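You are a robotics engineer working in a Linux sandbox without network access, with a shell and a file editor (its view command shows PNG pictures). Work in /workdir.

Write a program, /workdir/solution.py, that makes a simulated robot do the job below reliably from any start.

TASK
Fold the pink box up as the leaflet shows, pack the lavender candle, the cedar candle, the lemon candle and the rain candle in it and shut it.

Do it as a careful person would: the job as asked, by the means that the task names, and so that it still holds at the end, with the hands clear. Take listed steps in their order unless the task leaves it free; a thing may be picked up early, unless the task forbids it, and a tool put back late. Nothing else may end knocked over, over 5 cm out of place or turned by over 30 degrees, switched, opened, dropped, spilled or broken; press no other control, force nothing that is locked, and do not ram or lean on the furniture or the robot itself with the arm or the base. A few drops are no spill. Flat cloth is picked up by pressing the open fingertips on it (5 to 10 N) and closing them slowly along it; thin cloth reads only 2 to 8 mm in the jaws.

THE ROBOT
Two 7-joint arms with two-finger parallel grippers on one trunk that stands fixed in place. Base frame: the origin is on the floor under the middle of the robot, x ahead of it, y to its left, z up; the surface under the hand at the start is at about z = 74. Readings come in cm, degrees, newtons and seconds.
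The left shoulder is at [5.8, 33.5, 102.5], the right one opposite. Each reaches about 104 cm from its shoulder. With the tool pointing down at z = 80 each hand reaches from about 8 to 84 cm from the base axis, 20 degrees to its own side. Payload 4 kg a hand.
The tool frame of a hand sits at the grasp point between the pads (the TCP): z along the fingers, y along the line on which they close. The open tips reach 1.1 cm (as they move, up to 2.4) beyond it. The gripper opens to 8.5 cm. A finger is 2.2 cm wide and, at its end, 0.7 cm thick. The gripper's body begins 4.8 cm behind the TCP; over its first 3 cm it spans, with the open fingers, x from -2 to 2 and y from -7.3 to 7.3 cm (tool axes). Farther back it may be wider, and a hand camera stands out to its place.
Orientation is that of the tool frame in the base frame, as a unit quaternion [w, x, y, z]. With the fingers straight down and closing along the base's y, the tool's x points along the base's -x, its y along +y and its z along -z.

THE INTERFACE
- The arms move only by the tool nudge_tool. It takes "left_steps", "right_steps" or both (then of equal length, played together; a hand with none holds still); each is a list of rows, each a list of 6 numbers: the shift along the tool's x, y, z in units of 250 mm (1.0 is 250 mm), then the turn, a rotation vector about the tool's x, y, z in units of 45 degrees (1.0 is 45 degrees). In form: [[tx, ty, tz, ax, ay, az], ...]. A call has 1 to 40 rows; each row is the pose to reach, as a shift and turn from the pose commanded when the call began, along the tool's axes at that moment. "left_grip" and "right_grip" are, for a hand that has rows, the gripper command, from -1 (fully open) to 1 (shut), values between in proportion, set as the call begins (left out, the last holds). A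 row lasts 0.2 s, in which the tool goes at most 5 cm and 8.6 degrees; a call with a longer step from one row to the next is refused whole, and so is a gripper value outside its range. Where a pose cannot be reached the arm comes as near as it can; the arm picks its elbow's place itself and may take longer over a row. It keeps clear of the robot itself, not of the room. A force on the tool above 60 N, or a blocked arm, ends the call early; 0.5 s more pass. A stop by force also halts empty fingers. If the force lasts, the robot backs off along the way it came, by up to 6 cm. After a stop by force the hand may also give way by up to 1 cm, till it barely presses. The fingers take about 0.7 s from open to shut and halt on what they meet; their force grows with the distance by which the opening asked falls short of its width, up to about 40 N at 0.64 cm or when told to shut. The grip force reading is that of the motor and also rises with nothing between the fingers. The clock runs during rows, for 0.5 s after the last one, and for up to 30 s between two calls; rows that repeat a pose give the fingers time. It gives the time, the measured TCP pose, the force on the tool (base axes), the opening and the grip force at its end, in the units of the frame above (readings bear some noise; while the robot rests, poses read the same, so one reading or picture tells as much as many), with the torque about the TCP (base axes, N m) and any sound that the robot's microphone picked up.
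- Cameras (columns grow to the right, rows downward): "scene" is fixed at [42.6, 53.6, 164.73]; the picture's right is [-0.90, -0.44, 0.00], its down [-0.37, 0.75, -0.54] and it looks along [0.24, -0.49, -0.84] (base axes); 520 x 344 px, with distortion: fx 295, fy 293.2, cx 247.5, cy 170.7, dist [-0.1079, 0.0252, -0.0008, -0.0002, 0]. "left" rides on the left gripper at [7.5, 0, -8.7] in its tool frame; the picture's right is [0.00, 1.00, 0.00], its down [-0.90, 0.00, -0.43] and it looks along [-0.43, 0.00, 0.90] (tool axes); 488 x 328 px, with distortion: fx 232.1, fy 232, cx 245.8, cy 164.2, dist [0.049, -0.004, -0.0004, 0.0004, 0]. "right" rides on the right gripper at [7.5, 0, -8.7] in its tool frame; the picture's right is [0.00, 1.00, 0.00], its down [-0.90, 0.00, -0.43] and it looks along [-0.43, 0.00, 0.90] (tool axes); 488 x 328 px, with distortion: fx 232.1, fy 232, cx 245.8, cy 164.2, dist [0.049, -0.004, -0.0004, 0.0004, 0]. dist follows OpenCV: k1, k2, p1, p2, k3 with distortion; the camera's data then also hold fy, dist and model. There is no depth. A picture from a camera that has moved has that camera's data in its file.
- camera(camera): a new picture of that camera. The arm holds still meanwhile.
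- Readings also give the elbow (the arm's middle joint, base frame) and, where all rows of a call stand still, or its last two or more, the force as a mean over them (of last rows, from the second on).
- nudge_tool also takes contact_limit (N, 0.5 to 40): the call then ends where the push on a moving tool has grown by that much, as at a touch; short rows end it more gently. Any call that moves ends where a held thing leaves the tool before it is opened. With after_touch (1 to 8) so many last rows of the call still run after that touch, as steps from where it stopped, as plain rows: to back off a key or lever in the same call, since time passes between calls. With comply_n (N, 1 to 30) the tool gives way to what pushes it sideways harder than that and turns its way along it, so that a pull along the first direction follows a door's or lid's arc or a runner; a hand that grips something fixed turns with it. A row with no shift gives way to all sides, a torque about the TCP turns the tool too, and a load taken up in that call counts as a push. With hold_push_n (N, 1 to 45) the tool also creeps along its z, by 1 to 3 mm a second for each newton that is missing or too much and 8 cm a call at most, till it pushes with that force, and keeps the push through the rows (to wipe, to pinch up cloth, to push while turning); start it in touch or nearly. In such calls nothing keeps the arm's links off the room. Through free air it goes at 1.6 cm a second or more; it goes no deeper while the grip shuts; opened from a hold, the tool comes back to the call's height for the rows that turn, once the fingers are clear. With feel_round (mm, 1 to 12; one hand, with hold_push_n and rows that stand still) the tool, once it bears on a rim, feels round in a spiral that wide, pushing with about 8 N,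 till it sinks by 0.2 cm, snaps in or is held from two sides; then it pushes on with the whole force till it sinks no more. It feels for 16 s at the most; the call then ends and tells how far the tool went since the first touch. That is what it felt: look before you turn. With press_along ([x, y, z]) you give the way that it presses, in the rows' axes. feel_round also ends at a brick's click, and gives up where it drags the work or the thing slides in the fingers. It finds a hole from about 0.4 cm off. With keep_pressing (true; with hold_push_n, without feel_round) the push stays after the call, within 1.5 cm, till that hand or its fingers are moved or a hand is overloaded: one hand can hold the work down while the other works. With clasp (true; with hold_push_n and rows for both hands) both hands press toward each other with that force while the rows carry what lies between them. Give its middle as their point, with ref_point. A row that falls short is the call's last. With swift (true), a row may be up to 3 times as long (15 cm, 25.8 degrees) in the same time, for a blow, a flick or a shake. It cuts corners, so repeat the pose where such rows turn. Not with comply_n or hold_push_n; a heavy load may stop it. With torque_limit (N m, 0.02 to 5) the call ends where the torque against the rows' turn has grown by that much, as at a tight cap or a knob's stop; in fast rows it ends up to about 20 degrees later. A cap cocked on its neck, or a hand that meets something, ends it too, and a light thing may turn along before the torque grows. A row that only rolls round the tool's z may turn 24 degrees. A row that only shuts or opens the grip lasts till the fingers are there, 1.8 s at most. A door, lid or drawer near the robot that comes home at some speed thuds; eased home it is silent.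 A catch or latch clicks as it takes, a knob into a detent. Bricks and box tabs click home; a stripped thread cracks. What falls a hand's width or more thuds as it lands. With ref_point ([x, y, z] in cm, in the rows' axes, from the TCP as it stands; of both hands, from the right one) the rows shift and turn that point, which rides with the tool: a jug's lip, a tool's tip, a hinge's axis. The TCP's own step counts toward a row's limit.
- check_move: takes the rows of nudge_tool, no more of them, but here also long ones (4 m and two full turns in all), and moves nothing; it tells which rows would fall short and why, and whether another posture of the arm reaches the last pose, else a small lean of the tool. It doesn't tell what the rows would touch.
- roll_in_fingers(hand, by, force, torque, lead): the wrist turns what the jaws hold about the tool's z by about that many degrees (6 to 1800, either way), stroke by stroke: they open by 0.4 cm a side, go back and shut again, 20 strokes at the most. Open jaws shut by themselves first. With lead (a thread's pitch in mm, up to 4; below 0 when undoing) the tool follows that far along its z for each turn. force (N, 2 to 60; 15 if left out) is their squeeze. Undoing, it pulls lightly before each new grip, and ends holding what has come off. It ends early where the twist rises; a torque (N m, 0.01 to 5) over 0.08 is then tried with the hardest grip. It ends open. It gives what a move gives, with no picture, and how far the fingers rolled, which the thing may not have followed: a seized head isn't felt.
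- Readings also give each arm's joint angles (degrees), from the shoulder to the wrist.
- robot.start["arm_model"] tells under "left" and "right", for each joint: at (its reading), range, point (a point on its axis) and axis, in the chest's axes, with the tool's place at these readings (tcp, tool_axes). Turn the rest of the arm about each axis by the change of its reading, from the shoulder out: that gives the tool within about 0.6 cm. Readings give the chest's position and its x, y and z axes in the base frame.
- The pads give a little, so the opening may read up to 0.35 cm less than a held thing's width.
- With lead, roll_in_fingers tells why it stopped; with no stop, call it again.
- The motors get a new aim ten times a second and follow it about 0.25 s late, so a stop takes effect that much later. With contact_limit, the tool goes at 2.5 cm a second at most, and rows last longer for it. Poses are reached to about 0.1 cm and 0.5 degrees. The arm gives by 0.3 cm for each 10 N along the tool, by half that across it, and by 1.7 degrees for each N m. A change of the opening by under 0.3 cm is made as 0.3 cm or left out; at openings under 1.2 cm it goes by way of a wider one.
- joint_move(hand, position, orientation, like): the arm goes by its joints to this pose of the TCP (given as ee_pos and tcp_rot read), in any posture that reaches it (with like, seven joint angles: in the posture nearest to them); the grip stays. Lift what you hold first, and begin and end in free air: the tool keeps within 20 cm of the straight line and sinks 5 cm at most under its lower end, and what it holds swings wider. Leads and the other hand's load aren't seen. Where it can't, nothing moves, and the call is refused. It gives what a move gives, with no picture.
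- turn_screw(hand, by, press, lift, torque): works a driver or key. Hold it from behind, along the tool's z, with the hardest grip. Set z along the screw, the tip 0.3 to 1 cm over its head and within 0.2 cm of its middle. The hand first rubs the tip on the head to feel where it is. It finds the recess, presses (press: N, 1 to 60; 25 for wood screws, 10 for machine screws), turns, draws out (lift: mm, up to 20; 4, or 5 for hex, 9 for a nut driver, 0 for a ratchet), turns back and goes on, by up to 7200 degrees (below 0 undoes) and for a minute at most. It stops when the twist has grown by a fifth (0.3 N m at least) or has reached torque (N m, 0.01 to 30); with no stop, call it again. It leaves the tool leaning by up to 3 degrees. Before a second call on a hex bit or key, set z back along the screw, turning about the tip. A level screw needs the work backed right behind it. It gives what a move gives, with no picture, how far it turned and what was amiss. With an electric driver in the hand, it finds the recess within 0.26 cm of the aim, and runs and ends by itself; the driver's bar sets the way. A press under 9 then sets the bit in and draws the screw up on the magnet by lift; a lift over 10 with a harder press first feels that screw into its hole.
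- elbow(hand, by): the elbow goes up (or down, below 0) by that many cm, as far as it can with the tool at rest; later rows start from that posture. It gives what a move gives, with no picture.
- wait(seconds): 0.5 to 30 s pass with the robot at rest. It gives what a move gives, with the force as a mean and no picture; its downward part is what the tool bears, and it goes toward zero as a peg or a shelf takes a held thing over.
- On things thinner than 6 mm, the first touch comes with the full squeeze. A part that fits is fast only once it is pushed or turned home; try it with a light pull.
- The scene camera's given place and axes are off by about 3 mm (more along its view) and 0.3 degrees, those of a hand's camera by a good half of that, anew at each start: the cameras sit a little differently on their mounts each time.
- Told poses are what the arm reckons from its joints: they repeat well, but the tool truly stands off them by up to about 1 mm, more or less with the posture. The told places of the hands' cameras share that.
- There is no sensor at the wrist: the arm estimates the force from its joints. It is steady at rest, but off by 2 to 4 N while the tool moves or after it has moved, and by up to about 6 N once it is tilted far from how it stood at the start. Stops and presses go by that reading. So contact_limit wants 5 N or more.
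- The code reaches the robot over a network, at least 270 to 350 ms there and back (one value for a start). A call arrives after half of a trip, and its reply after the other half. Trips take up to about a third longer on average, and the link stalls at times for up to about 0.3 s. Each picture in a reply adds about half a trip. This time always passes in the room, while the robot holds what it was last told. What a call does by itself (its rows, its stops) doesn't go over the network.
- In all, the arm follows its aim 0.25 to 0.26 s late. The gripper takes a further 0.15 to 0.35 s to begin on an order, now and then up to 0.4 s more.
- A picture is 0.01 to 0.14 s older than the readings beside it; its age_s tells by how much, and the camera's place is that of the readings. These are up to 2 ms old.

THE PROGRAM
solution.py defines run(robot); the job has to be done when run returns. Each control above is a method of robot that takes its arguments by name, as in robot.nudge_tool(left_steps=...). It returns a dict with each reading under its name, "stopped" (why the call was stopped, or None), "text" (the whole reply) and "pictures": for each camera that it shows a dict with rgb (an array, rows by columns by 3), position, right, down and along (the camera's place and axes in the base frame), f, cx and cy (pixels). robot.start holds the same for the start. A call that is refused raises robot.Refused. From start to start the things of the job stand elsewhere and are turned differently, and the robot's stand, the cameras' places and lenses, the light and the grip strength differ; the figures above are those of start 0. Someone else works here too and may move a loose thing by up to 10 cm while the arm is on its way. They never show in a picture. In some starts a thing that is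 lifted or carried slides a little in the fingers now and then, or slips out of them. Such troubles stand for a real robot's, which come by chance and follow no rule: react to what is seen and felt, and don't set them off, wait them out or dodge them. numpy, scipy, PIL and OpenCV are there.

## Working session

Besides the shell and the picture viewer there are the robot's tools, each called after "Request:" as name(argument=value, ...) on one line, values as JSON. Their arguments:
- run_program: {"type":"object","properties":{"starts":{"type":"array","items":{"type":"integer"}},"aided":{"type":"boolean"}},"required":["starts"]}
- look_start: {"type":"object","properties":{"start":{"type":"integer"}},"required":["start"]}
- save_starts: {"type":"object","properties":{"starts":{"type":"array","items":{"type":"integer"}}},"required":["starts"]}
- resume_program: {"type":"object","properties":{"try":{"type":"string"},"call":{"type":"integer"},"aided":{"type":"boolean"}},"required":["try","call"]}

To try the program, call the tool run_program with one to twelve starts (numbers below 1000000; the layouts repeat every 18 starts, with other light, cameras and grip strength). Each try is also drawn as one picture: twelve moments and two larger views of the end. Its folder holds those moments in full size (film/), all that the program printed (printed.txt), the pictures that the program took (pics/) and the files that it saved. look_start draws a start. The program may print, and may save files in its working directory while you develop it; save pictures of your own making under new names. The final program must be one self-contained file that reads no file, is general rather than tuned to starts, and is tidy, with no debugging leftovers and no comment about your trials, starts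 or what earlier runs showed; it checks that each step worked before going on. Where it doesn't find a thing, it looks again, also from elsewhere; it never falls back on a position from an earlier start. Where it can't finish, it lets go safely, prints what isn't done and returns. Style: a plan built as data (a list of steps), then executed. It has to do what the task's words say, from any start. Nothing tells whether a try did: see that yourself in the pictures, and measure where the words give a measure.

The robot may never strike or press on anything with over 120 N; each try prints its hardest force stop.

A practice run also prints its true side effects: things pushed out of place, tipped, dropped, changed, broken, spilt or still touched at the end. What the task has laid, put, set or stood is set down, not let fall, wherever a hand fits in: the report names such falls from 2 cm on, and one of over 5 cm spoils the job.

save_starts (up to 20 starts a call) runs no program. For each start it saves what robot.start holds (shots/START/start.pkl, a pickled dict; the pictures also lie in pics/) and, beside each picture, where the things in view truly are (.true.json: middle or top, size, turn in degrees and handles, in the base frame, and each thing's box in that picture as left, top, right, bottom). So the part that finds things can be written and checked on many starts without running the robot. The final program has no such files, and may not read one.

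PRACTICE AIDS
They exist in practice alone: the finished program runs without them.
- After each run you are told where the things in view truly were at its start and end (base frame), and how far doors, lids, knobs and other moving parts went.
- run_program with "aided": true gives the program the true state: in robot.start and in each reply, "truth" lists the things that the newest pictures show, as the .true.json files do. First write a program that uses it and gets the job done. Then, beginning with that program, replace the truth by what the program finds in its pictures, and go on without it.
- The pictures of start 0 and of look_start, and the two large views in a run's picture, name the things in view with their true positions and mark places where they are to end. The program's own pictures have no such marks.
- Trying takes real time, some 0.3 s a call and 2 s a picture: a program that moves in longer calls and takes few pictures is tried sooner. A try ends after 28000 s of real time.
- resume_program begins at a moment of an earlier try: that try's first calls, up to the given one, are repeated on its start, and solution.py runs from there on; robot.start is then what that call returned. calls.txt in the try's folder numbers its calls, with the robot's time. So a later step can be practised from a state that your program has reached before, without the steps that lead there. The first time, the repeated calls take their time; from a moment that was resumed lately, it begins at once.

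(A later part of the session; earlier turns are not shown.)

```bash
cd /workdir; cat src/1_model.py src/3_hands.py; cat my/build.py my/tail.py my/log.sh
```

```text
"""Fold a mailer box from its flat blank, pack four candles in it and shut it.

Flat card cannot be lifted off a bare top, so the blank is first dragged until one long side overhangs
the table's edge. One hand then holds the card down while a fingertip of the other creases a panel well
past its place, since the card springs back by about half. Between the steps a jointed model of the box is
fitted to the hand cameras' pictures; it tells where the box lies and whether each fold has taken.

Lengths are in cm and angles in degrees. The box's own frame has its origin under the middle of its base,
x away from the robot, y toward its front wall and z up.
"""
from collections import namedtuple

import cv2
import numpy as np
from scipy.ndimage import gaussian_filter1d, map_coordinates
from scipy.spatial.transform import Rotation

X, Y, Z = np.eye(3)
TABLE = 74.0
CARD = 0.26
NEAR, FAR = -1, 1


# ---------------------------------------------------------------- geometry

def unit(v):
    v = np.asarray(v, float)
    return v / np.linalg.norm(v, axis=-1, keepdims=True)


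def turn(axis, degrees):
    """Rotation matrix about an axis."""
    return cv2.Rodrigues(unit(axis) * np.radians(degrees))[0]


def cos(degrees):
    return np.cos(np.radians(degrees))


def sin(degrees):
    return np.sin(np.radians(degrees))


# ---------------------------------------------------------------- the box

class Panel:
    """A convex piece of the flat blank. Its first edge is the crease that joins it to its parent."""

    def __init__(self, parent, outline, creases=()):
        self.parent = parent
        self.corners = np.array([(x, y, CARD / 2) for x, y in outline])
        sides = np.roll(self.corners, -1, axis=0) - self.corners
        outward = np.cross(unit(sides), Z)
        outward *= np.sign(np.sum(outward * (self.corners - self.corners.mean(0)), axis=1))[:, None]
        self.hinge, self.leaves = self.corners[0], -outward[0]
        self.normals = np.vstack([Z, -Z, outward])
        self.offsets = np.r_[CARD, 0, np.sum(outward * self.corners, axis=1)]
        self.pink = np.array([True, True] + [i == 0 or i in creases for i in range(len(sides))])
        counts = [max(1, round(np.linalg.norm(side) / 0.6)) for side in sides]
        self.points = np.array([corner + side * (i + 0.5) / n
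                                for corner, side, n in zip(self.corners, sides, counts) for i in range(n)])
        self.tangents = np.repeat(unit(sides), counts, axis=0)


def strip(x0, y0, x1, y1):
    """Outline between two lines across the blank, given by their half widths and their places."""
    return [(-x0, y0), (x0, y0), (x1, y1), (-x1, y1)]


def side_name(side):
    return 'near side' if side == NEAR else 'far side'


def ear_name(side, end):
    return ('near ' if side == NEAR else 'far ') + ('front ear' if end > 0 else 'back ear')


def wing_name(side):
    return 'near wing' if side == NEAR else 'far wing'


def blank():
    panels = {
        'base': Panel(None, strip(8.15, -8.65, 8.15, 8.65), creases=(1, 2, 3)),
        'front wall': Panel('base', strip(8.2, 8.65, 8.2, 13.75), creases=(2,)),
        'wall top': Panel('front wall', strip(7.9, 13.75, 7.9, 14.43), creases=(2,)),
        'inner wall': Panel('wall top', strip(7.9, 14.43, 7.62, 19.43)),
        'back wall': Panel('base', strip(8.2, -8.65, 8.2, -13.8), creases=(2,)),
        'lid': Panel('back wall', strip(7.75, -13.8, 7.75, -30.1), creases=(1, 2, 3)),
        'flap': Panel('lid', strip(7.2, -30.1, 6.1, -34.45)),
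    }
    side = [(8.15, -8.35), (8.15, 8.35), (13.3, 8.35), (13.3, -8.35)]
    ear = [(8.45, 8.35), (13.1, 8.35), (13.1, 12.25), (12.1, 14.23), (8.45, 14.23)]
    wing = [(7.75, -29.5), (7.75, -14.5), (8.9, -14.85), (10.2, -16), (11.2, -17.3), (12, -19.2), (12, -27.9)]
    for s in (NEAR, FAR):
        panels[side_name(s)] = Panel('base', [(s * x, y) for x, y in side], creases=(1, 3))
        panels[wing_name(s)] = Panel('lid', [(s * x, y) for x, y in wing])
        for end in (1, -1):
            panels[ear_name(s, end)] = Panel(side_name(s), [(s * x, end * y) for x, y in ear])
    return panels


PANELS = blank()
CREASES = [name for name in PANELS if name != 'base']


class Box:
    """Where the box lies on the table and how far each of its creases is folded."""

    def __init__(self, x, y, yaw, folds=None):
        self.x, self.y, self.yaw = x, y, yaw
        self.folds = dict(folds or dict.fromkeys(CREASES, 0.0))
        self.origin, self.axes = np.array([x, y, TABLE]), turn(Z, yaw)

    def __getitem__(self, crease):
        return self.folds[crease]

    def at(self, point):
        """A point of the box's frame in the robot's base frame."""
        return self.origin + np.asarray(point, float) @ self.axes.T

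    def local(self, point):
        return (np.asarray(point, float) - self.origin) @ self.axes

    def moved(self, dx, dy, dyaw):
        return Box(self.x + dx, self.y + dy, self.yaw + dyaw, self.folds)

    def folded(self, folds):
        return Box(self.x, self.y, self.yaw, {**self.folds, **folds})

    def frames(self):
        """For each panel, the rotation and shift that take it from the flat blank to its place."""
        frames = {'base': (self.axes, self.origin)}
        for name in CREASES:
            panel = PANELS[name]
            axes, origin = frames[panel.parent]
            fold = turn(np.cross(panel.leaves, Z), self.folds[name])
            frames[name] = (axes @ fold, origin + axes @ (panel.hinge - fold @ panel.hinge))
        return frames

    def cast(self, eye, rays):
        """For each ray from the eye, how far off it meets the box and on which panel's pink (0 for none, or a cut edge)."""
        shape, rays = rays.shape[:-1], rays.reshape(-1, 3).astype(np.float32)
        depth, pink = np.full(len(rays), np.inf, np.float32), np.zeros(len(rays), int)
        for number, (name, (axes, origin)) in enumerate(self.frames().items(), 1):
            panel = PANELS[name]
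            corners = unit(panel.corners @ axes.T + origin - eye)
            middle = unit(corners.mean(0))
            near = np.flatnonzero(rays @ middle >= np.cos(np.arccos((corners @ middle).min()) + 0.03))
            normals = panel.normals @ axes.T
            slope = normals.astype(np.float32) @ rays[near].T + 1e-9
            reach = (panel.offsets + normals @ (origin - eye)).astype(np.float32)[:, None] / slope
            entries = np.where(slope < 0, reach, 0)
            entry = entries.max(0)
            hit = (entry < np.where(slope > 0, reach, np.inf).min(0)) & (entry < depth[near])
            depth[near[hit]], pink[near[hit]] = entry[hit], number * panel.pink[entries[:, hit].argmax(0)]
        return depth.reshape(shape), pink.reshape(shape)


def family(names):
    """These panels and all that hang on them."""
    found = set(names)
    for name in CREASES:
        if PANELS[name].parent in found:
            found.add(name)
    return found



# ---------------------------------------------------------------- the hands

HANDS = ('left', 'right')
OUTWARD = {'left': 1, 'right': -1}
OTHER = {'left': 'right', 'right': 'left'}
OPEN = 8.5
USUAL_POSTURE = [-15, 30, -45, 85, 20, 75, 0]
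Pose = namedtuple('Pose', 'position axes')


class Trouble(Exception):
    """A move or a look that did not go as planned; the step may be tried again."""


def tool(x=0, y=0, roll=0):
    """The tool pointing down with its camera on the far side, rolled, then leaned with the wrist toward x and y."""
    return turn(X, -y) @ turn(Y, x) @ turn(Z, roll) @ np.diag([1.0, -1.0, -1.0])


def shifted(pose, by):
    return Pose(pose.position + by, pose.axes)


def wrist(pose):
    return pose.position - 31 * pose.axes[:, 2]


def rotation_between(axes, other):
    """Rotation vector, in degrees about the first axes, that takes them to the other."""
    return Rotation.from_matrix(axes.T @ other).as_rotvec(degrees=True)


def blend(pose, other, share):
    spin = Rotation.from_rotvec(rotation_between(pose.axes, other.axes) * share, degrees=True)
    return Pose(pose.position + (other.position - pose.position) * share, pose.axes @ spin.as_matrix())


def gap(pose, other):
    """Distance and angle between two poses."""
    return np.array([np.linalg.norm(other.position - pose.position), np.linalg.norm(rotation_between(pose.axes, other.axes))])


def fingertip(box, point, lean, width=0.0, aside=0.0):
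    """The pose that puts the fingers' ends at a point of the box's frame; aside picks a place across the jaws."""
    length = np.sqrt(5.75 ** 2 - (width / 2 - 0.57) ** 2) - 3.3
    axes = box.axes @ lean
    return Pose(box.at(point) - axes @ [0, aside, length], axes)


def behind_panel(box, hinge, leaves, length, angle, lean, overlap=1.2, lowest=-np.inf):
    """The pose in which the shut fingers push a panel, folded by this angle, from behind and near its free edge."""
    along, face = leaves * cos(angle) + Z * sin(angle), Z * cos(angle) - leaves * sin(angle)
    axis = np.cross(leaves, Z)
    fingers = unit(lean[:, 2] - axis * (lean[:, 2] @ axis))
    front = np.cross(axis, fingers)
    front *= np.sign(front @ (face - along))
    on_edge = fingers @ face < 0
    contact = np.array([*hinge, CARD / 2]) + length * along - CARD / 2 * face + overlap * (fingers if on_edge else -along)
    tip = contact - front * (abs(front @ lean) @ [0.8, 0.42, 0]) + 0.3 * (fingers - (front if on_edge else face))
    return fingertip(box, (tip[0], tip[1], max(tip[2], lowest)), lean)


class Hands:
    """Both arms, moved through poses given in the base frame."""

    def __init__(self, robot):
        self.robot, self.reply = robot, robot.start
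        self.model = robot.start['arm_model']
        self.aim = {hand: self.pose(hand) for hand in HANDS}
        self.mounts = {hand: np.zeros(6) for hand in HANDS}
        self.sounds = ''

    def pose(self, hand):
        w, x, y, z = self.reply[f'{hand}_tcp_rot']
        return Pose(np.array(self.reply[f'{hand}_ee_pos'], float), Rotation.from_quat([x, y, z, w]).as_matrix())

    def width(self, hand):
        return self.reply[f'{hand}_width']

    def force(self, hand):
        return np.array(self.reply[f'{hand}_contact_force'], float)

    def look(self, hand):
        return View(self.robot.camera(camera=hand)['pictures'][hand], self.mounts[hand])

    def reaches(self, hand, pose):
        """Whether the wrist comes to lie within the arm's length from the shoulder."""
        shoulder = np.add(self.reply['chest position'], self.model[hand]['point'][1])
        return 27 < np.linalg.norm(wrist(pose) - shoulder) < 72.5

    def rolled(self, hand, pose):
        """A way to the pose that rolls the tool in the direction which keeps the last joint nearer its middle."""
        start, model = self.aim[hand], self.model[hand]
        relative = start.axes.T @ pose.axes
        twist = np.degrees(np.arctan2(relative[1, 0] - relative[0, 1], relative[0, 0] + relative[1, 1]))
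        sense = np.dot(model['axis'][6], model['tool_axes'][2])
        twist = min((twist - 360, twist, twist + 360), key=lambda t: abs(self.reply[f'{hand}_joint angles'][6] + sense * t) + 0.1 * abs(t))
        unrolled = Pose(pose.position, pose.axes @ turn(Z, -twist))
        legs = int(abs(twist) // 100) + 1
        way = [blend(start, unrolled, (i + 1) / legs) for i in range(legs)]
        return [Pose(leg.position, leg.axes @ turn(Z, twist * (i + 1) / legs)) for i, leg in enumerate(way)]

    def grip(self, hand, width):
        self.move({hand: [self.aim[hand]] * 2}, grips={hand: width})

    def lift(self, hand, by):
        self.move({hand: [shifted(self.aim[hand], Z * by)]})

    def move(self, ways, pace=4.0, spin=8.0, grips=None, touch=None, loaded=False):
        """Take each hand through its poses, leg by leg together, by pace cm and spin degrees a row at most.

        With touch, the move ends where the push has grown by that many newtons, and True is returned.
        """
        options = {f'{hand}_grip': 1 - 2 * width / OPEN for hand, width in (grips or {}).items()}
        if touch:
            options['contact_limit'] = touch
        rows = self._rows(ways, pace, spin)
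        for _ in range(len(rows) + 3):
            if not rows:
                return False
            batch, before = rows[:self._batch_size(rows)], dict(self.aim)
            stopped = self._send(batch, options)
            if not stopped:
                rows = rows[len(batch):]
                self._check_arrival(batch[-1])
                if 'left' in ways and pace > 1:
                    self._tuck_elbow()
            elif 'held thing' in stopped and not loaded:
                last = min(range(len(batch)), key=lambda i: sum(gap(batch[i][h], self.aim[h]) @ [1, 0.2] for h in batch[i]))
                rows = self._rows({hand: [row.get(hand, before[hand]) for row in rows[last:]] for hand in HANDS}, pace, spin)
            elif touch and 'held thing' not in stopped:
                return True
            else:
                raise Trouble(stopped)
        raise Trouble('the move keeps being stopped')

    def _rows(self, ways, pace, spin):
        rows, start = [], {hand: self.aim[hand] for hand in ways}
        for leg in range(max(len(way) for way in ways.values())):
            end = {hand: way[min(leg, len(way) - 1)] for hand, way in ways.items()}
            count = int(max(max(gap(start[hand], end[hand]) / [pace, spin]) for hand in ways) - 1e-6) + 1
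            rows += [{hand: blend(start[hand], end[hand], (i + 1) / count) for hand in ways} for i in range(count)]
            start = end
        return rows

    def _batch_size(self, rows):
        """How many rows go into one call: it may neither turn a tool too far nor swing the left arm far outward."""
        limit = max(wrist(self.aim['left'])[1] + 8, 36)
        for i, row in enumerate(rows[1:40], 1):
            if any(gap(self.aim[hand], pose)[1] > 120 for hand, pose in row.items()):
                return i
            if 'left' in row and wrist(row['left'])[1] > limit:
                return i
        return min(len(rows), 40)

    def _tuck_elbow(self):
        """Keep the left elbow high and inward, away from the wall beside the table."""
        if self.reply['left_elbow'][1] > 48:
            try:
                self.reply = self.robot.elbow(hand='left', by=12)
            except self.robot.Refused:
                pass

    def _send(self, rows, options):
        steps = {}
        for hand in rows[0]:
            start = self.aim[hand]
            steps[f'{hand}_steps'] = [np.r_[(row[hand].position - start.position) @ start.axes / 25,
                                            rotation_between(start.axes, row[hand].axes) / 45].tolist() for row in rows]
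        try:
            self.reply = self.robot.nudge_tool(**steps, **options)
        except self.robot.Refused as refusal:
            raise Trouble(f'a move was refused: {refusal}') from None
        self.sounds += ' '.join(line for line in self.reply['text'].splitlines() if line.startswith('heard'))
        self.aim.update({hand: self.pose(hand) for hand in HANDS} if self.reply['stopped'] else rows[-1])
        return self.reply['stopped']

    def _check_arrival(self, row):
        for hand, pose in row.items():
            if np.any(gap(pose, self.pose(hand)) > [2.0, 5.0]):
                self.aim[hand] = self.pose(hand)
                raise Trouble(f'the {hand} hand fell short of its pose')

    def settle(self):
        """In free air: undo a shoulder that is turned over, and drop any offset between the poses asked for and reached."""
        for hand in HANDS:
            if self.reply[f'{hand}_joint angles'][1] < -10:
                try:
                    self.reply = self.robot.joint_move(hand=hand, position=self.reply[f'{hand}_ee_pos'],
                                                       orientation=self.reply[f'{hand}_tcp_rot'], like=USUAL_POSTURE)
                    self.aim[hand] = self.pose(hand)
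                except self.robot.Refused as refusal:
                    print(f'the {hand} arm keeps its posture: {refusal}')
            if np.any(gap(self.aim[hand], self.pose(hand)) > [0.2, 0.7]):
                self.aim[hand] = self.pose(hand)
"""build.py final | [cheat] [until=..] [verbose=a,b] [from=RUN:CALL] [goal=..]"""
import sys,glob,json
src=''.join(open(f).read() for f in sorted(glob.glob('/workdir/src/*.py')))
if 'final' not in sys.argv:
    DEV={}
    for a in sys.argv[1:]:
        k,_,v=a.partition('=')
        if k=='from':
            r,c=v.split(':'); d=glob.glob(f'/workdir/runs/{r}*')[0]
            S=[json.loads(l) for l in open(d+'/states.txt')]
            DEV['state']=[s for s in S if s['call']<=int(c)][-1]; DEV['call']=int(c); print(d,c)
        else: DEV[k]=v.split(',') if k=='verbose' else (v or True)
    src+='\nDEV='+repr(DEV)+open('/workdir/my/tail.py').read()
    if 'exp' in DEV: src+='\n'+open('/workdir/my/'+DEV['exp']+'.py').read()
open('/workdir/solution.py','w').write(src); compile(src,'s','exec')


# ================================================================ development tail
import json, pickle, time, builtins
def print(*a):
    with open('log.txt','a') as f: builtins.print(*a,file=f)
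    if a and str(a[0]).startswith(('Stopped','The box','until')): builtins.print(*a)
_SHORT={'right side':'near side','left side':'far side','right front ear':'near front ear','left front ear':'far front ear','right back ear':'near back ear','left back ear':'far back ear','lid flap':'flap','right lid wing':'near wing','left lid wing':'far wing'}
_AB=lambda n:n[0].upper()+'G' if 'wing' in n else ''.join(w[0] for w in n.split()).upper() if ' ' in n else n.upper()
class _Spy:
    def __init__(s,robot):
        s.r=robot; s.Refused=robot.Refused; s.start=robot.start; s.n=DEV.get('call',0); s.truth={}; s.pics=[]; s.maxE=0; s.near={}; s.t=0; s.note(robot.start); s.maxF={'left':0,'right':0}
        if not s.start.get('pictures') or 'left' not in s.start['pictures'] or 'right' not in s.start['pictures']:
            s.start=dict(s.start); s.start['pictures']={h:s.camera(camera=h)['pictures'][h] for h in HANDS}
        if 'arm_model' not in s.start: s.start=dict(s.start,arm_model=DEV['state']['model'])
    def note(s,r):
        for t in r.get('truth',[]) or []: s.truth[t['name']]=t
        s.t=r.get('t',s.t)
    def __getattr__(s,name):
        f=getattr(s.r,name)
        def call(**kw):
            r=f(**kw); s.n+=1; s.note(r)
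            if name=='camera': s.pics.append((kw['camera'],r['pictures'][kw['camera']])); return r
            s.maxE=max(s.maxE,r['left_elbow'][1])
            for h in HANDS:
                for j,(q,rg) in enumerate(zip(r[h+'_joint angles'],s.start['arm_model'][h]['range'])):
                    m=min(q-rg[0],rg[1]-q)
                    if m<12: s.near[h[0].upper()+str(j+1)]=min(m,s.near.get(h[0].upper()+str(j+1),99))
            if name=='joint_move': print('   joint_move',kw['hand'],[round(x) for x in r[kw['hand']+'_joint angles']])
            for h in HANDS: s.maxF[h]=max(s.maxF[h],np.linalg.norm(r[h+'_contact_force']))
            ex=[l.replace('the force on the tool changed by as much as was asked','touch').split('; the commanded pose')[0][:170] for l in r['text'].split('\n') if l and not l.startswith(('t:','left_','right_','chest','left joints','right joints','hardest','stops so far'))]
            if ex and name!='elbow' and not (len(ex)==1 and 'contact_limit' in kw and not r['stopped']): print(f'   >> {s.n} {name}',ex)
            if DEV.get('verbose') and any(v in getattr(s,'goal','') for v in DEV['verbose']):
                f1=lambda v:'['+' '.join(f'{x:.1f}' for x in v)+']'
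                b=_true_box(s,None); loc=(lambda p:b.local(p)) if b else (lambda p:p)
                now={t['name'] for t in r.get('truth',[]) or []}
                fo=' '.join(f"{_AB(_SHORT.get(n[9:],n[9:]))}={t['now']:.0f}" for n,t in sorted(s.truth.items()) if 'now' in t and abs(t['now'])>1.5 and n in now)
                print(f"    {s.n} {name[:5]} L{f1(loc(r['left_ee_pos']))}F{f1(r['left_contact_force'])}w{r['left_width']:.1f} R{f1(loc(r['right_ee_pos']))}F{f1(r['right_contact_force'])}w{r['right_width']:.1f} E{r['left_elbow'][1]:.0f}"+(' J'+str([round(x) for x in r[DEV['joints']+'_joint angles']]) if 'joints' in DEV else ''), f'({b.x:.1f} {b.y:.1f} {b.yaw:.1f})' if b else '',fo)
            return r
        return call
def _true_box(s,old):
    T=s.truth
    if 'pink box' not in T: return None
    b=T['pink box']; yaw=(b['yaw']+360)%360-180; c=np.array(b['centre'][:2])
    loc={'pink box back wall':(0,-8.65),'pink box front wall':(0,8.65),'pink box right side':(-8.15,0),'pink box left side':(8.15,0)}
    P=[(np.zeros(2),c)]+[(np.array(v),np.array(T[n]['pivot'][:2])) for n,v in loc.items() if n in T and np.linalg.norm(np.array(T[n]['pivot'][:2])-c-turn(Z,yaw)[:2,:2]@v)<0.3]
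    if len(P)>=3:
        a=np.array([p[0] for p in P]); w=np.array([p[1] for p in P]); am=a.mean(0); wm=w.mean(0); a=a-am; w=w-wm
        yaw=np.degrees(np.arctan2((a[:,0]*w[:,1]-a[:,1]*w[:,0]).sum(),(a*w).sum())); c=wm-turn(Z,yaw)[:2,:2]@am
    folds=dict(old.folds) if old else dict.fromkeys(CREASES,0.0)
    for n,t in T.items():
        if 'now' in t and n.startswith('pink box'): folds[_SHORT.get(n[9:],n[9:])]=t['now']
    return Box(c[0],c[1],yaw,folds)
_bx=lambda b:[float(b.x),float(b.y),float(b.yaw),{k:float(v) for k,v in b.folds.items()}]
_observe=Job.observe
def _obs(self,expected):
    s=self.hands.robot; prior=self.box; s.pics=[]; t0=time.process_time()
    try: views=_observe(self,expected); ratio=borne_out(views,self.box)
    except GiveUp:
        views=None; ratio=0
    b=self.box; t=_true_box(s,prior)
    line=f"  #{s.n} t{s.t:.0f} look x{len(s.pics)//2} r{ratio:.2f} cpu{time.process_time()-t0:.1f} E{s.maxE:.0f} F{s.maxF['left']:.0f}/{s.maxF['right']:.0f} ({b.x:.1f} {b.y:.1f} {b.yaw:.1f})"; s.maxE=0; s.maxF={'left':0,'right':0}
    if self.edge is not None: line+=f' in {self.inset(12):.1f}/{self.inset(-32):.1f}'
    if t:
        line+=f' err({b.x-t.x:.2f} {b.y-t.y:.2f} {b.yaw-t.yaw:.1f}) '+' '.join(f'{_AB(n)}={b[n]:.0f}/{t[n]:.0f}' for n in CREASES if n in expected or abs(b[n]-t[n])>3.5 or abs(b[n]-prior[n])>3)
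        line+=' '+' '.join(f"{n[:3]}~{np.linalg.norm(p[:2]-s.truth[n+' candle']['centre'][:2]):.1f}" for n,p in self.candles.items() if n+' candle' in s.truth and np.linalg.norm(p[:2]-s.truth[n+' candle']['centre'][:2])>0.35)
    else: line+=' '+' '.join(f'{_AB(n)}={b[n]:.0f}' for n in CREASES if n in expected or abs(b[n]-prior[n])>3)
    print(line+''.join(f' !{k}:{v:.0f}' for k,v in s.near.items())); s.near={}
    pickle.dump(dict(pics=s.pics,prior=_bx(prior),expected=expected,fit=_bx(b),true=t and _bx(t),mounts=self.hands.mounts,truth=s.truth,goal=s.goal),open(f'look_{s.n:04d}.pkl','wb'))
    if t and DEV.get('cheat'): self.box=t; return views or [View(p,self.hands.mounts[h]) for h,p in s.pics]
    if views is None: raise GiveUp('find the box')
    return views
Job.observe=_obs
_achieve=Job.achieve
def _ach(self,step):
    s=self.hands.robot
    def action(job):
        s.goal=step.goal
        st=dict(call=s.n,step=self.number,box=_bx(self.box),edge=None if self.edge is None else list(map(float,self.edge)),candles={k:list(map(float,v)) for k,v in self.candles.items()},peaks={k:float(v) for k,v in self.peaks.items()},mounts={k:list(map(float,v)) for k,v in self.hands.mounts.items()},sounds=self.hands.sounds,model=self.hands.model,extra={k:v for k,v in vars(self).items() if isinstance(v,(bool,int,float,str))})
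        open('states.txt','a').write(json.dumps(st)+'\n')
        print(f'== {s.n} {step.goal}')
        s.last={h:0 for h in HANDS}
        return step.action(job)
    return _achieve(self,step._replace(action=action))
Job.achieve=_ach
def run(robot):
    spy=_Spy(robot); job=Job(spy); first=0
    st=DEV.get('state')
    if st:
        first=st['step']; job.box=Box(*st['box']); job.edge=st['edge'] and np.array(st['edge']); job.candles={k:np.array(v) for k,v in st['candles'].items()}; job.peaks=st['peaks']; job.hands.sounds=st['sounds']
        vars(job).update(st['extra'])
        for h in HANDS: job.hands.mounts[h][:]=st['mounts'][h]
        if 'goal' in DEV: first=[i for i,p in enumerate(PLAN) if DEV['goal'] in p.goal][0]
        global is_bare
        is_bare=lambda v,s:True
    if 'exp' in DEV:
        spy.goal='exp'; DEV['verbose']=DEV.get('verbose',[])+['exp']
        if not experiment(job): return
    for number,step in list(enumerate(PLAN))[first:]:
        job.number=number
        try: job.achieve(step)
        except (GiveUp,Trouble) as failure:
            job.back_off(); print(f'Stopped at: {failure}. Not done: {step.goal}'); return
        if number==0: print('edge',job.edge,'mounts',{h:m.round(2).tolist() for h,m in job.hands.mounts.items()},{k:v[:2].round(1).tolist() for k,v in job.candles.items()})
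        if DEV.get('until') and DEV['until'] in step.goal: print('until reached',spy.n); return
    print('The box is folded, packed and shut.',spy.n,spy.t)
#!/bin/bash
# log.sh RUN [goal]: summary, or the verbose part of a goal
for d in /workdir/runs/$1*; do echo "--- $d"; f=$d/log.txt; [ -f $f ] || f=$d/printed.txt; if [ -z "$2" ]; then grep -v '^    [0-9]' $f | awk '/^== /{printf "%s |",$0; next}{print}' | cut -c1-${W:-230}; else awk -v g="$2" '/^== /{p=($0~g)} p' $f | cut -c1-${W:-230}; fi; done
```

```bash
cd /workdir; sed -n 248,296p src/4_job.py; cat src/2_vision.py
```

```text
            hands.move({worker: [ready, jaws(side, *sweep[0])]}, grips={worker: 5.3})
            hands.move({worker: [jaws(side, *place) for place in sweep]}, pace=0.7)
            last = 4.7 * sin(self.peak(ear_name(side, end), 166, wanted, 172))
            for inside, beyond, width in ((2.7, -4, 3.2), (last, -4.6, last + 0.3)):
                hands.move({worker: [jaws(side, inside, beyond, width)]}, pace=0.3, grips={worker: width})
            hands.move({worker: [jaws(side, 2.7, -4, 3.2)]}, pace=0.3, grips={worker: 4.2})
            hands.move({worker: [jaws(side, 3.4, -2, 4.2), jaws(side, 3.0, 1.2, 4.2), jaws(side, 3.0, 1.2, 4.2, z=10)]}, pace=1.2)
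        hands.lift(OTHER[worker], 11)

    def crease_inner_wall(self):
        """Break in the two close creases over which the front wall is to roll, the outer one first."""
        hands, box = self.hands, self.box
        lean, holding = tool(x=-8, y=45), tool(y=-42)

        def stroke(first, last):
            angles = np.linspace(first, last, abs(last - first) // 10 + 1)
            return [behind_panel(box, (np.interp(a, (50, 90), (-7.2, -1)), 14.43), Y, 5.0, a, lean, 1.3) for a in angles]

        light, full = stroke(-10, 36), stroke(-10, 140)
        beside = shifted(light[0], 3 * box.axes[:, 1])
        self.hold('right', (0, 14.75), holding, ready=shifted(beside, 11 * Z))
        hands.move({'left': [beside, light[0]]}, pace=2.5)
        hands.move({'left': light}, pace=0.8)
        hands.move({'left': light[::-1]}, pace=1.5)
        hands.move({'right': [fingertip(box, (0, 14.4, 2), holding)]}, pace=1)
        self.press('right', (0, 11), holding)
        hands.move({'left': full}, pace=0.8)
        hands.move({'left': stroke(130, 70) + [fingertip(box, (-7.2, 21, z), lean) for z in (4, 11)]}, pace=2)
        hands.lift('right', 11)

    def lift_front_wall(self):
        box, lean = self.box, tool(x=-8, y=45)
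        top = self.peak('front wall', 70, 35, 85)
        stroke = [behind_panel(box, (-7.2, 8.65), Y, 5.9, a, lean, 1.5) for a in np.linspace(-10, top, 9)]
        beside = fingertip(box, (-7.2, 21, -2), lean)
        self.crease('right', (0, -4), tool(y=-30), [shifted(beside, 13 * Z), beside, stroke[0]], stroke,
                    stroke[:4:-1] + [fingertip(box, (-7.2, 19, z), lean) for z in (2, 11)], pace=1)

    def roll_front_wall(self):
        """Stand the front wall up with one finger while the other turns the inner wall over it, then pinch the two.

        The inner wall has to ride up a little on its tabs, which the pads' friction hinders, so the pinch is taken afresh.
        """
        hands, box = self.hands, self.box

        def outer(y, z, lean, width=4.5):
            return fingertip(box, (0, y, z), tool(y=lean), width, -width / 2)

        self.hold('right', (0, -4), tool(y=-30), ready=outer(20, 10, 50))

# ---------------------------------------------------------------- pictures

class View:
    """A picture of a hand camera, undistorted and white-balanced on the grey table."""

    def __init__(self, picture, mount):
        self.mount = mount
        self.told_eye = np.array(picture['position'], float)
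        self.told_axes = Rotation.from_matrix(np.column_stack([picture[k] for k in ('right', 'down', 'along')])).as_matrix()
        self.focal = np.array([picture['f'], picture.get('fy', picture['f'])])
        self.centre = np.array([picture['cx'], picture['cy']])
        lens = np.array([[self.focal[0], 0, self.centre[0]], [0, self.focal[1], self.centre[1]], [0, 0, 1]])
        rgb = cv2.undistort(np.asarray(picture['rgb'], np.float32), lens, np.array(picture.get('dist', [0] * 5), float))
        self.rgb = rgb * self._balance(rgb)
        red, green, blue = np.moveaxis(self.rgb, 2, 0)
        magenta = cv2.GaussianBlur(red + blue - 2 * green, (0, 0), 0.5)
        dark = cv2.morphologyEx(np.uint8(self.rgb.max(2) < 55), cv2.MORPH_OPEN, np.ones((7, 7)))
        purple = cv2.morphologyEx(np.uint8((blue > red - 5) & (magenta > 35)), cv2.MORPH_OPEN, np.ones((3, 3)))
        self.dark = np.float32(cv2.dilate(dark, np.ones((3, 3)), borderType=cv2.BORDER_CONSTANT, borderValue=1))
        self.hidden = np.float32(cv2.dilate(dark | purple, np.ones((7, 7))))
        self.pink = np.clip(magenta / 50, 0, 1)
        self.hue, self.saturation, self.value = np.moveaxis(cv2.cvtColor(self.rgb, cv2.COLOR_RGB2HSV), 2, 0)
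        self.grey = np.float32((self.saturation < 0.15) & (self.value > 65) & (self.value < 175))

    def _balance(self, rgb):
        """Gains that bring the table to a neutral grey of a set brightness."""
        rows, columns = np.mgrid[0:rgb.shape[0]:3, 0:rgb.shape[1]:3]
        colours = rgb[rows, columns]
        spots = self.on_level(np.dstack([columns, rows]), TABLE)
        greyish = (colours.max(2) > 65) & (np.ptp(colours, axis=2) < 0.2 * colours.max(2))
        table = greyish & (spots[..., 0] > 50) & (spots[..., 0] < 82) & (abs(spots[..., 1]) < 62)
        if table.sum() < 100:
            return np.ones(3, np.float32)
        grey = np.median(colours[table], axis=0)
        return np.float32(130 / grey)

    @property
    def eye(self):
        return self.told_eye + self.told_axes @ self.mount[:3]

    @property
    def axes(self):
        return self.told_axes @ cv2.Rodrigues(np.radians(self.mount[3:]))[0]

    def project(self, points):
        local = (points - self.eye) @ self.axes
        return local[..., :2] / np.maximum(local[..., 2:], 0.1) * self.focal + self.centre

    def rays(self, pixels):
        flat = (pixels - self.centre) / self.focal
        return unit(np.concatenate([flat, np.ones_like(flat[..., :1])], axis=-1) @ self.axes.T)

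    def on_level(self, pixels, z):
        """Where the rays through these pixels meet the level z."""
        rays = self.rays(pixels)
        return self.eye + rays * (z - self.eye[2]) / np.minimum(rays[..., 2:], -1e-3)

    def sample(self, image, pixels, outside=0.0):
        return map_coordinates(image, [pixels[..., 1], pixels[..., 0]], order=1, cval=outside)

    def sees(self, pixels):
        return self.sample(self.hidden, pixels, outside=1.0) < 0.01


def ground(xs, ys, z):
    """A level grid of points, with x along its rows' index."""
    x, y = np.meshgrid(xs, ys, indexing='ij')
    return np.dstack([x, y, np.full(x.shape, z)])


# ---------------------------------------------------------------- fitting the box to pictures

Match = namedtuple('Match', 'view panel points normals target weight found')
UNSCANNED = ('wall top',)  # too narrow to be told from the inner wall that hangs on it


def place_roughly(views, box, yaws):
    """The shift and turn on the table under which the box's pink best covers the pink that is seen."""
    cell, reach, half = 0.5, 40, 100
    span = np.arange(-half, half + 1) * cell
    wide = np.arange(-half - reach, half + reach + 1) * cell
    layers = []
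    for view in views:
        pixels = view.project(ground(box.x + wide, box.y + wide, TABLE))
        seen = np.float32((view.sample(view.pink, pixels) - 0.5) * view.sees(pixels))
        layers.append((seen, np.float32(box.cast(view.eye, unit(ground(box.x + span, box.y + span, TABLE) - view.eye))[1] > 0)))
    best = (-np.inf, box)
    for yaw in yaws:
        spin = cv2.getRotationMatrix2D((half, half), yaw, 1)
        score = sum(cv2.matchTemplate(seen, cv2.warpAffine(model, spin, model.shape), cv2.TM_CCORR)
                    for seen, model in layers)
        spot = np.array(np.unravel_index(score.argmax(), score.shape))
        if score.max() > best[0]:
            best = (score.max(), box.moved(*(spot - reach) * cell, yaw))
    return best[1]


def match_edges(view, box, names, reach):
    """Across each visible edge of these panels, slide the model's colour profile along the picture's."""
    step, half = 0.5, 8
    frames = box.frames()
    names = [name for name in PANELS if name in names]
    panel = np.concatenate([[name] * len(PANELS[name].points) for name in names])
    flat = np.vstack([PANELS[name].points for name in names])
    points = np.vstack([PANELS[name].points @ frames[name][0].T + frames[name][1] for name in names])
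    tangents = np.vstack([PANELS[name].tangents @ frames[name][0].T for name in names])
    pixels = view.project(points)
    along = view.project(points + 0.1 * tangents) - pixels
    normals = unit(along[:, ::-1] * [1, -1] + 1e-9)
    free = box.cast(view.eye, unit(points - view.eye))[0] > np.linalg.norm(points - view.eye, axis=1) - 0.8
    keep = free & view.sees(pixels + 4 * normals) & view.sees(pixels - 4 * normals)
    panel, flat, pixels, normals = panel[keep], flat[keep], pixels[keep], normals[keep]

    def across(count, spacing=step):
        return pixels[:, None] + normals[:, None] * (np.arange(-count, count + 1) * spacing)[:, None]

    model = np.float32(box.cast(view.eye, view.rays(across(2 * half, step / 2)))[1] > 0)
    model = gaussian_filter1d(model, 1.0 / (step / 2), axis=1, order=1, mode='nearest')[:, ::2] * 2
    model *= np.hanning(2 * half + 3)[1:-1] ** 0.5
    shifts = int(reach / step) + 1
    line = across(half + shifts)
    seen = gaussian_filter1d(view.sample(view.pink, line), 1.0, axis=1, order=1, mode='nearest') * view.sees(line)
    energy = np.sum(model ** 2, axis=1)
    windows = np.lib.stride_tricks.sliding_window_view(seen, 2 * half + 1, axis=1)
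    score = np.einsum('nsk,nk->ns', windows, model) / (energy[:, None] + 1e-6)
    best = (np.minimum(score, 1.5) * (1 - 0.3 * np.linspace(-1, 1, score.shape[1]) ** 2))[:, 1:-1].argmax(1) + 1
    before, peak, after = (score[np.arange(len(best)), best + k] for k in (-1, 0, 1))
    shift = (best - shifts + np.clip(0.5 * (after - before) / np.maximum(2 * peak - before - after, 1e-3), -1, 1)) * step
    sharp = energy > 0.02
    return Match(view, panel[sharp], flat[sharp], normals[sharp], (pixels + normals * shift[:, None])[sharp],
                 np.minimum(energy / 0.1, 1)[sharp], np.clip((peak[sharp] - 0.2) / 0.4, 0, 1))


def misfit(match, frames):
    """How far, in pixels, each matched edge point of the model lies from where it was found."""
    points = np.empty_like(match.points)
    for name in set(match.panel):
        own = match.panel == name
        points[own] = match.points[own] @ frames[name][0].T + frames[name][1]
    return np.sum((match.view.project(points) - match.target) * match.normals, axis=1)


def refine(views, box, slack, ignored=(), mounts=(), reaches=(7, 4, 2.5, 2)):
    """Adjust the box's place, its creases (each by about its slack) and the given camera mounts to the edges."""
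    creases = [name for name in slack if name not in ignored]
    prior = np.r_[3, 3, 6, [slack[name] for name in creases], np.tile([0.17] * 6, len(mounts))]
    start = np.r_[box.x, box.y, box.yaw, [box[name] for name in creases], np.ravel(mounts)]
    mean = np.r_[start[:3 + len(creases)], np.zeros(6 * len(mounts))]

    def build(values):
        for i, mount in enumerate(mounts):
            mount[:] = values[3 + len(creases) + 6 * i:][:6]
        return Box(*values[:3], {**box.folds, **dict(zip(creases, values[3:]))})

    def misfits(values):
        frames = build(values).frames()
        return np.concatenate([misfit(match, frames) for match in matches])

    values = start
    for reach in reaches:
        matches = [match_edges(view, build(values), set(PANELS) - set(ignored), reach) for view in views]
        trust = np.concatenate([match.weight * match.found for match in matches])
        error = misfits(values)
        slopes = np.column_stack([(misfits(values + 0.01 * e) - error) / 0.01 for e in np.eye(len(values))])
        change = np.zeros(len(values))
        for scale in np.geomspace(reach, reach / 3.5, 5):
            weighted = slopes.T * (trust / (1 + ((error + slopes @ change) / scale) ** 2) ** 2)
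            change = np.linalg.solve(weighted @ slopes + np.diag(prior ** -2), (mean - values) / prior ** 2 - weighted @ error)
        values = values + change
    return build(values)


def support(views, box, names, reach=1.5):
    """How many edge points of these panels the pictures bear out, and how many they could."""
    matches = [match_edges(view, box, names, reach) for view in views]
    return sum(m.weight @ m.found for m in matches), sum(m.weight.sum() for m in matches)


def region(view, boxes, names):
    """A grid of those pixels that these panels cover in any of the boxes."""
    mask = np.zeros(view.pink.shape, np.uint8)
    for frames in map(Box.frames, boxes):
        for name in names:
            corners = view.project(PANELS[name].corners @ frames[name][0].T + frames[name][1])
            cv2.fillConvexPoly(mask, np.int32(np.clip(corners, -2000, 2000)), 1)
    mask = (cv2.dilate(mask, np.ones((5, 5))) > 0) & (view.hidden == 0)
    sparse = (rows + 2 * columns) % 5 == 0
    return rows[sparse], columns[sparse]


def mismatches(views, boxes, names):
    """For each box, how badly it explains where these panels show pink, and that each is evenly shaded."""
    costs = np.zeros(len(boxes))
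    for view in views:
        rows, columns = region(view, boxes, names)
        rays, pink, tone = view.rays(np.column_stack([columns, rows])), view.pink[rows, columns], view.saturation[rows, columns]
        for i, box in enumerate(boxes):
            panel = box.cast(view.eye, rays)[1]
            weight = pink * (panel > 0)
            usual = np.bincount(panel, weight * tone, 1) / (np.bincount(panel, weight, 1) + 1e-6)
            costs[i] += np.sum((pink - (panel > 0)) ** 2) + weight @ np.minimum(((tone - usual[panel]) / 0.2) ** 2, 1)
    return costs


def scan(views, box, crease):
    """The box with one crease set to the fold that explains the pictures best."""
    boxes = [box.folded({crease: angle}) for angle in np.arange(-45.0 if 'ear' in crease.split() else -6.0, 121, 3)]
    return boxes[mismatches(views, boxes, family([crease])).argmin()]


def borne_out(views, box, names=PANELS):
    """The share of the box's visible edges that the pictures bear out."""
    found, possible = support(views, box, names)
    return found / max(possible, 40)


def fit_box(views, box, expected):
    """Fit the box anew after a step that should have left these creases at about these folds."""
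    loose = family(expected)
    steady = set(PANELS) - loose
    slack = {name: 3.0 for name in CREASES if box[name] > 5}
    placed = refine(views, box.folded(expected), slack, loose)
    if borne_out(views, placed, steady) < 0.65:
        other = refine(views, place_roughly(views, box.folded(expected), range(-24, 25, 4)), slack, loose)
        placed = max(placed, other, key=lambda guess: borne_out(views, guess, steady))
    names = [name for name in expected if name not in UNSCANNED]
    starts = [(placed, names), (placed, names[::-1]), (placed.folded({name: box[name] for name in names}), names)]
    guesses = []
    for guess, order in starts[:3 if len(names) > 1 else 1]:
        for name in order:
            guess = scan(views, guess, name)
        guesses.append(refine(views, guess, {**slack, **dict.fromkeys(expected, 6.0)}, reaches=(4, 2.5, 2)))
    return guesses[mismatches(views, guesses, loose).argmin()]


# ---------------------------------------------------------------- the candles and the table's edge

CANDLE_HUES = {'lavender': (255, 300), 'cedar': (75, 150), 'lemon': (41, 65), 'rain': (200, 240)}
LABEL_RADIUS, CANDLE_HEIGHT = 2.25, 3.4
ROUND = np.array([(cos(a), sin(a)) for a in range(0, 360, 10)])


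def fit_label(view, contour):
    """The middle of a candle's round label from its outline in a picture; None if that is not such a disc."""
    hull = cv2.polylines(np.zeros(view.dark.shape, np.uint8), [cv2.convexHull(contour)], True, 1)
    pixels = cv2.findContours(hull, cv2.RETR_EXTERNAL, cv2.CHAIN_APPROX_NONE)[0][0][:, 0].astype(float)
    outline = view.on_level(pixels, TABLE + CANDLE_HEIGHT)[:, :2]
    free = outline[view.sample(view.dark, pixels) < 0.01]
    if len(free) < 30 or not 0.6 < cv2.contourArea(np.float32(outline)) / (np.pi * LABEL_RADIUS ** 2) < 1.5:
        return None
    middle = outline.mean(0)
    for scale in (2, 1, 0.5, 0.3, 0.2, 0.2):
        ways, error = unit(free - middle), np.linalg.norm(free - middle, axis=1) - LABEL_RADIUS
        weighted = ways.T / (1 + (error / scale) ** 2)
        middle = middle + np.linalg.solve(weighted @ ways + 0.01 * np.eye(2), weighted @ error)
    on_circle = abs(error) < 0.3
    covered = np.unique((ways[on_circle] @ ROUND.T).argmax(1))
    return middle if on_circle.mean() > 0.7 and len(covered) >= 22 else None


def find_candle(views, name):
    """The foot of a candle, from the camera that looks most nearly down on its label; None if none sees that."""
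    low, high = CANDLE_HUES[name]
    sightings = []
    for view in views:
        chroma = view.saturation * view.value
        coloured = np.uint8((view.hue > low) & (view.hue < high) & (view.saturation > 0.25) & (view.value > 60))
        _, labels = cv2.connectedComponents(coloured)
        for label in np.flatnonzero(np.bincount(labels.ravel())[1:] > 100) + 1:
            blob = labels == label
            vivid = np.uint8(blob & (chroma > 0.55 * np.percentile(chroma[blob], 80)))
            for contour in cv2.findContours(vivid, cv2.RETR_EXTERNAL, cv2.CHAIN_APPROX_NONE)[0]:
                middle = fit_label(view, contour) if len(contour) > 30 else None
                if middle is not None:
                    sightings.append(np.r_[middle, TABLE, np.linalg.norm(middle - view.eye[:2])])
    return min(sightings, key=lambda sighting: sighting[3])[:3] if sightings else None


def find_edge(views):
    """The table's front edge, where its grey ends against the wooden floor: its x at y = 0 and its slope."""
    xs, ys, run = np.arange(38, 66, 0.1), np.arange(-50, 51.0), 12
    points = []
    for view in views:
        pixels = view.project(ground(xs, ys, TABLE))
        wood = view.sample(np.float32((view.hue > 15) & (view.hue < 45) & (view.saturation > 0.2)), pixels)
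        grey = view.sample(view.grey, pixels)
        before, after = (np.lib.stride_tricks.sliding_window_view(image, run, axis=0).mean(2) for image in (wood, grey))
        step = before[:-run] + after[run:]
        points += [(xs[i + run], y) for i, y, best in zip(step.argmax(0), ys, step.max(0))
                   if best > 1.7 and xs[i + run] < view.eye[0] - 3]
    if len(points) < 20:
        return None
    x, y = np.array(points).T
    terms, line = np.column_stack([np.ones_like(y), y]), np.array([np.median(x), 0])
    for scale in (2, 1, 0.5, 0.3):
        weighted = terms.T / (1 + ((x - terms @ line) / scale) ** 2) ** 2
        line = np.linalg.solve(weighted @ terms + np.diag([0, 300]), weighted @ x)
    return line


def is_bare(views, spot):
    """Whether some picture shows bare table all round this spot."""
    patch = spot + np.array([(*(radius * way), 0) for radius in (2, 4, 6) for way in ROUND])
    return any(view.sample(view.grey, view.project(patch)).mean() > 0.97 for view in views)
```

```bash
cd /workdir; ls runs | tail -15; ls start0/pics; ls pics | head; python3 my/build.py; tail -5 solution.py
```

```text
040_start7
040_start8
041_start2
042_start2
043_start2
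044_start0
044_start10
044_start12
044_start13
044_start4
044_start5
044_start7
044_start8
045_start0
046_start0
000_left.json
000_left.png
000_right.json
000_right.png
000_scene.json
000_scene.png
        except (GiveUp,Trouble) as failure:
            job.back_off(); print(f'Stopped at: {failure}. Not done: {step.goal}'); return
        if number==0: print('edge',job.edge,'mounts',{h:m.round(2).tolist() for h,m in job.hands.mounts.items()},{k:v[:2].round(1).tolist() for k,v in job.candles.items()})
        if DEV.get('until') and DEV['until'] in step.goal: print('until reached',spy.n); return
    print('The box is folded, packed and shut.',spy.n,spy.t)
```

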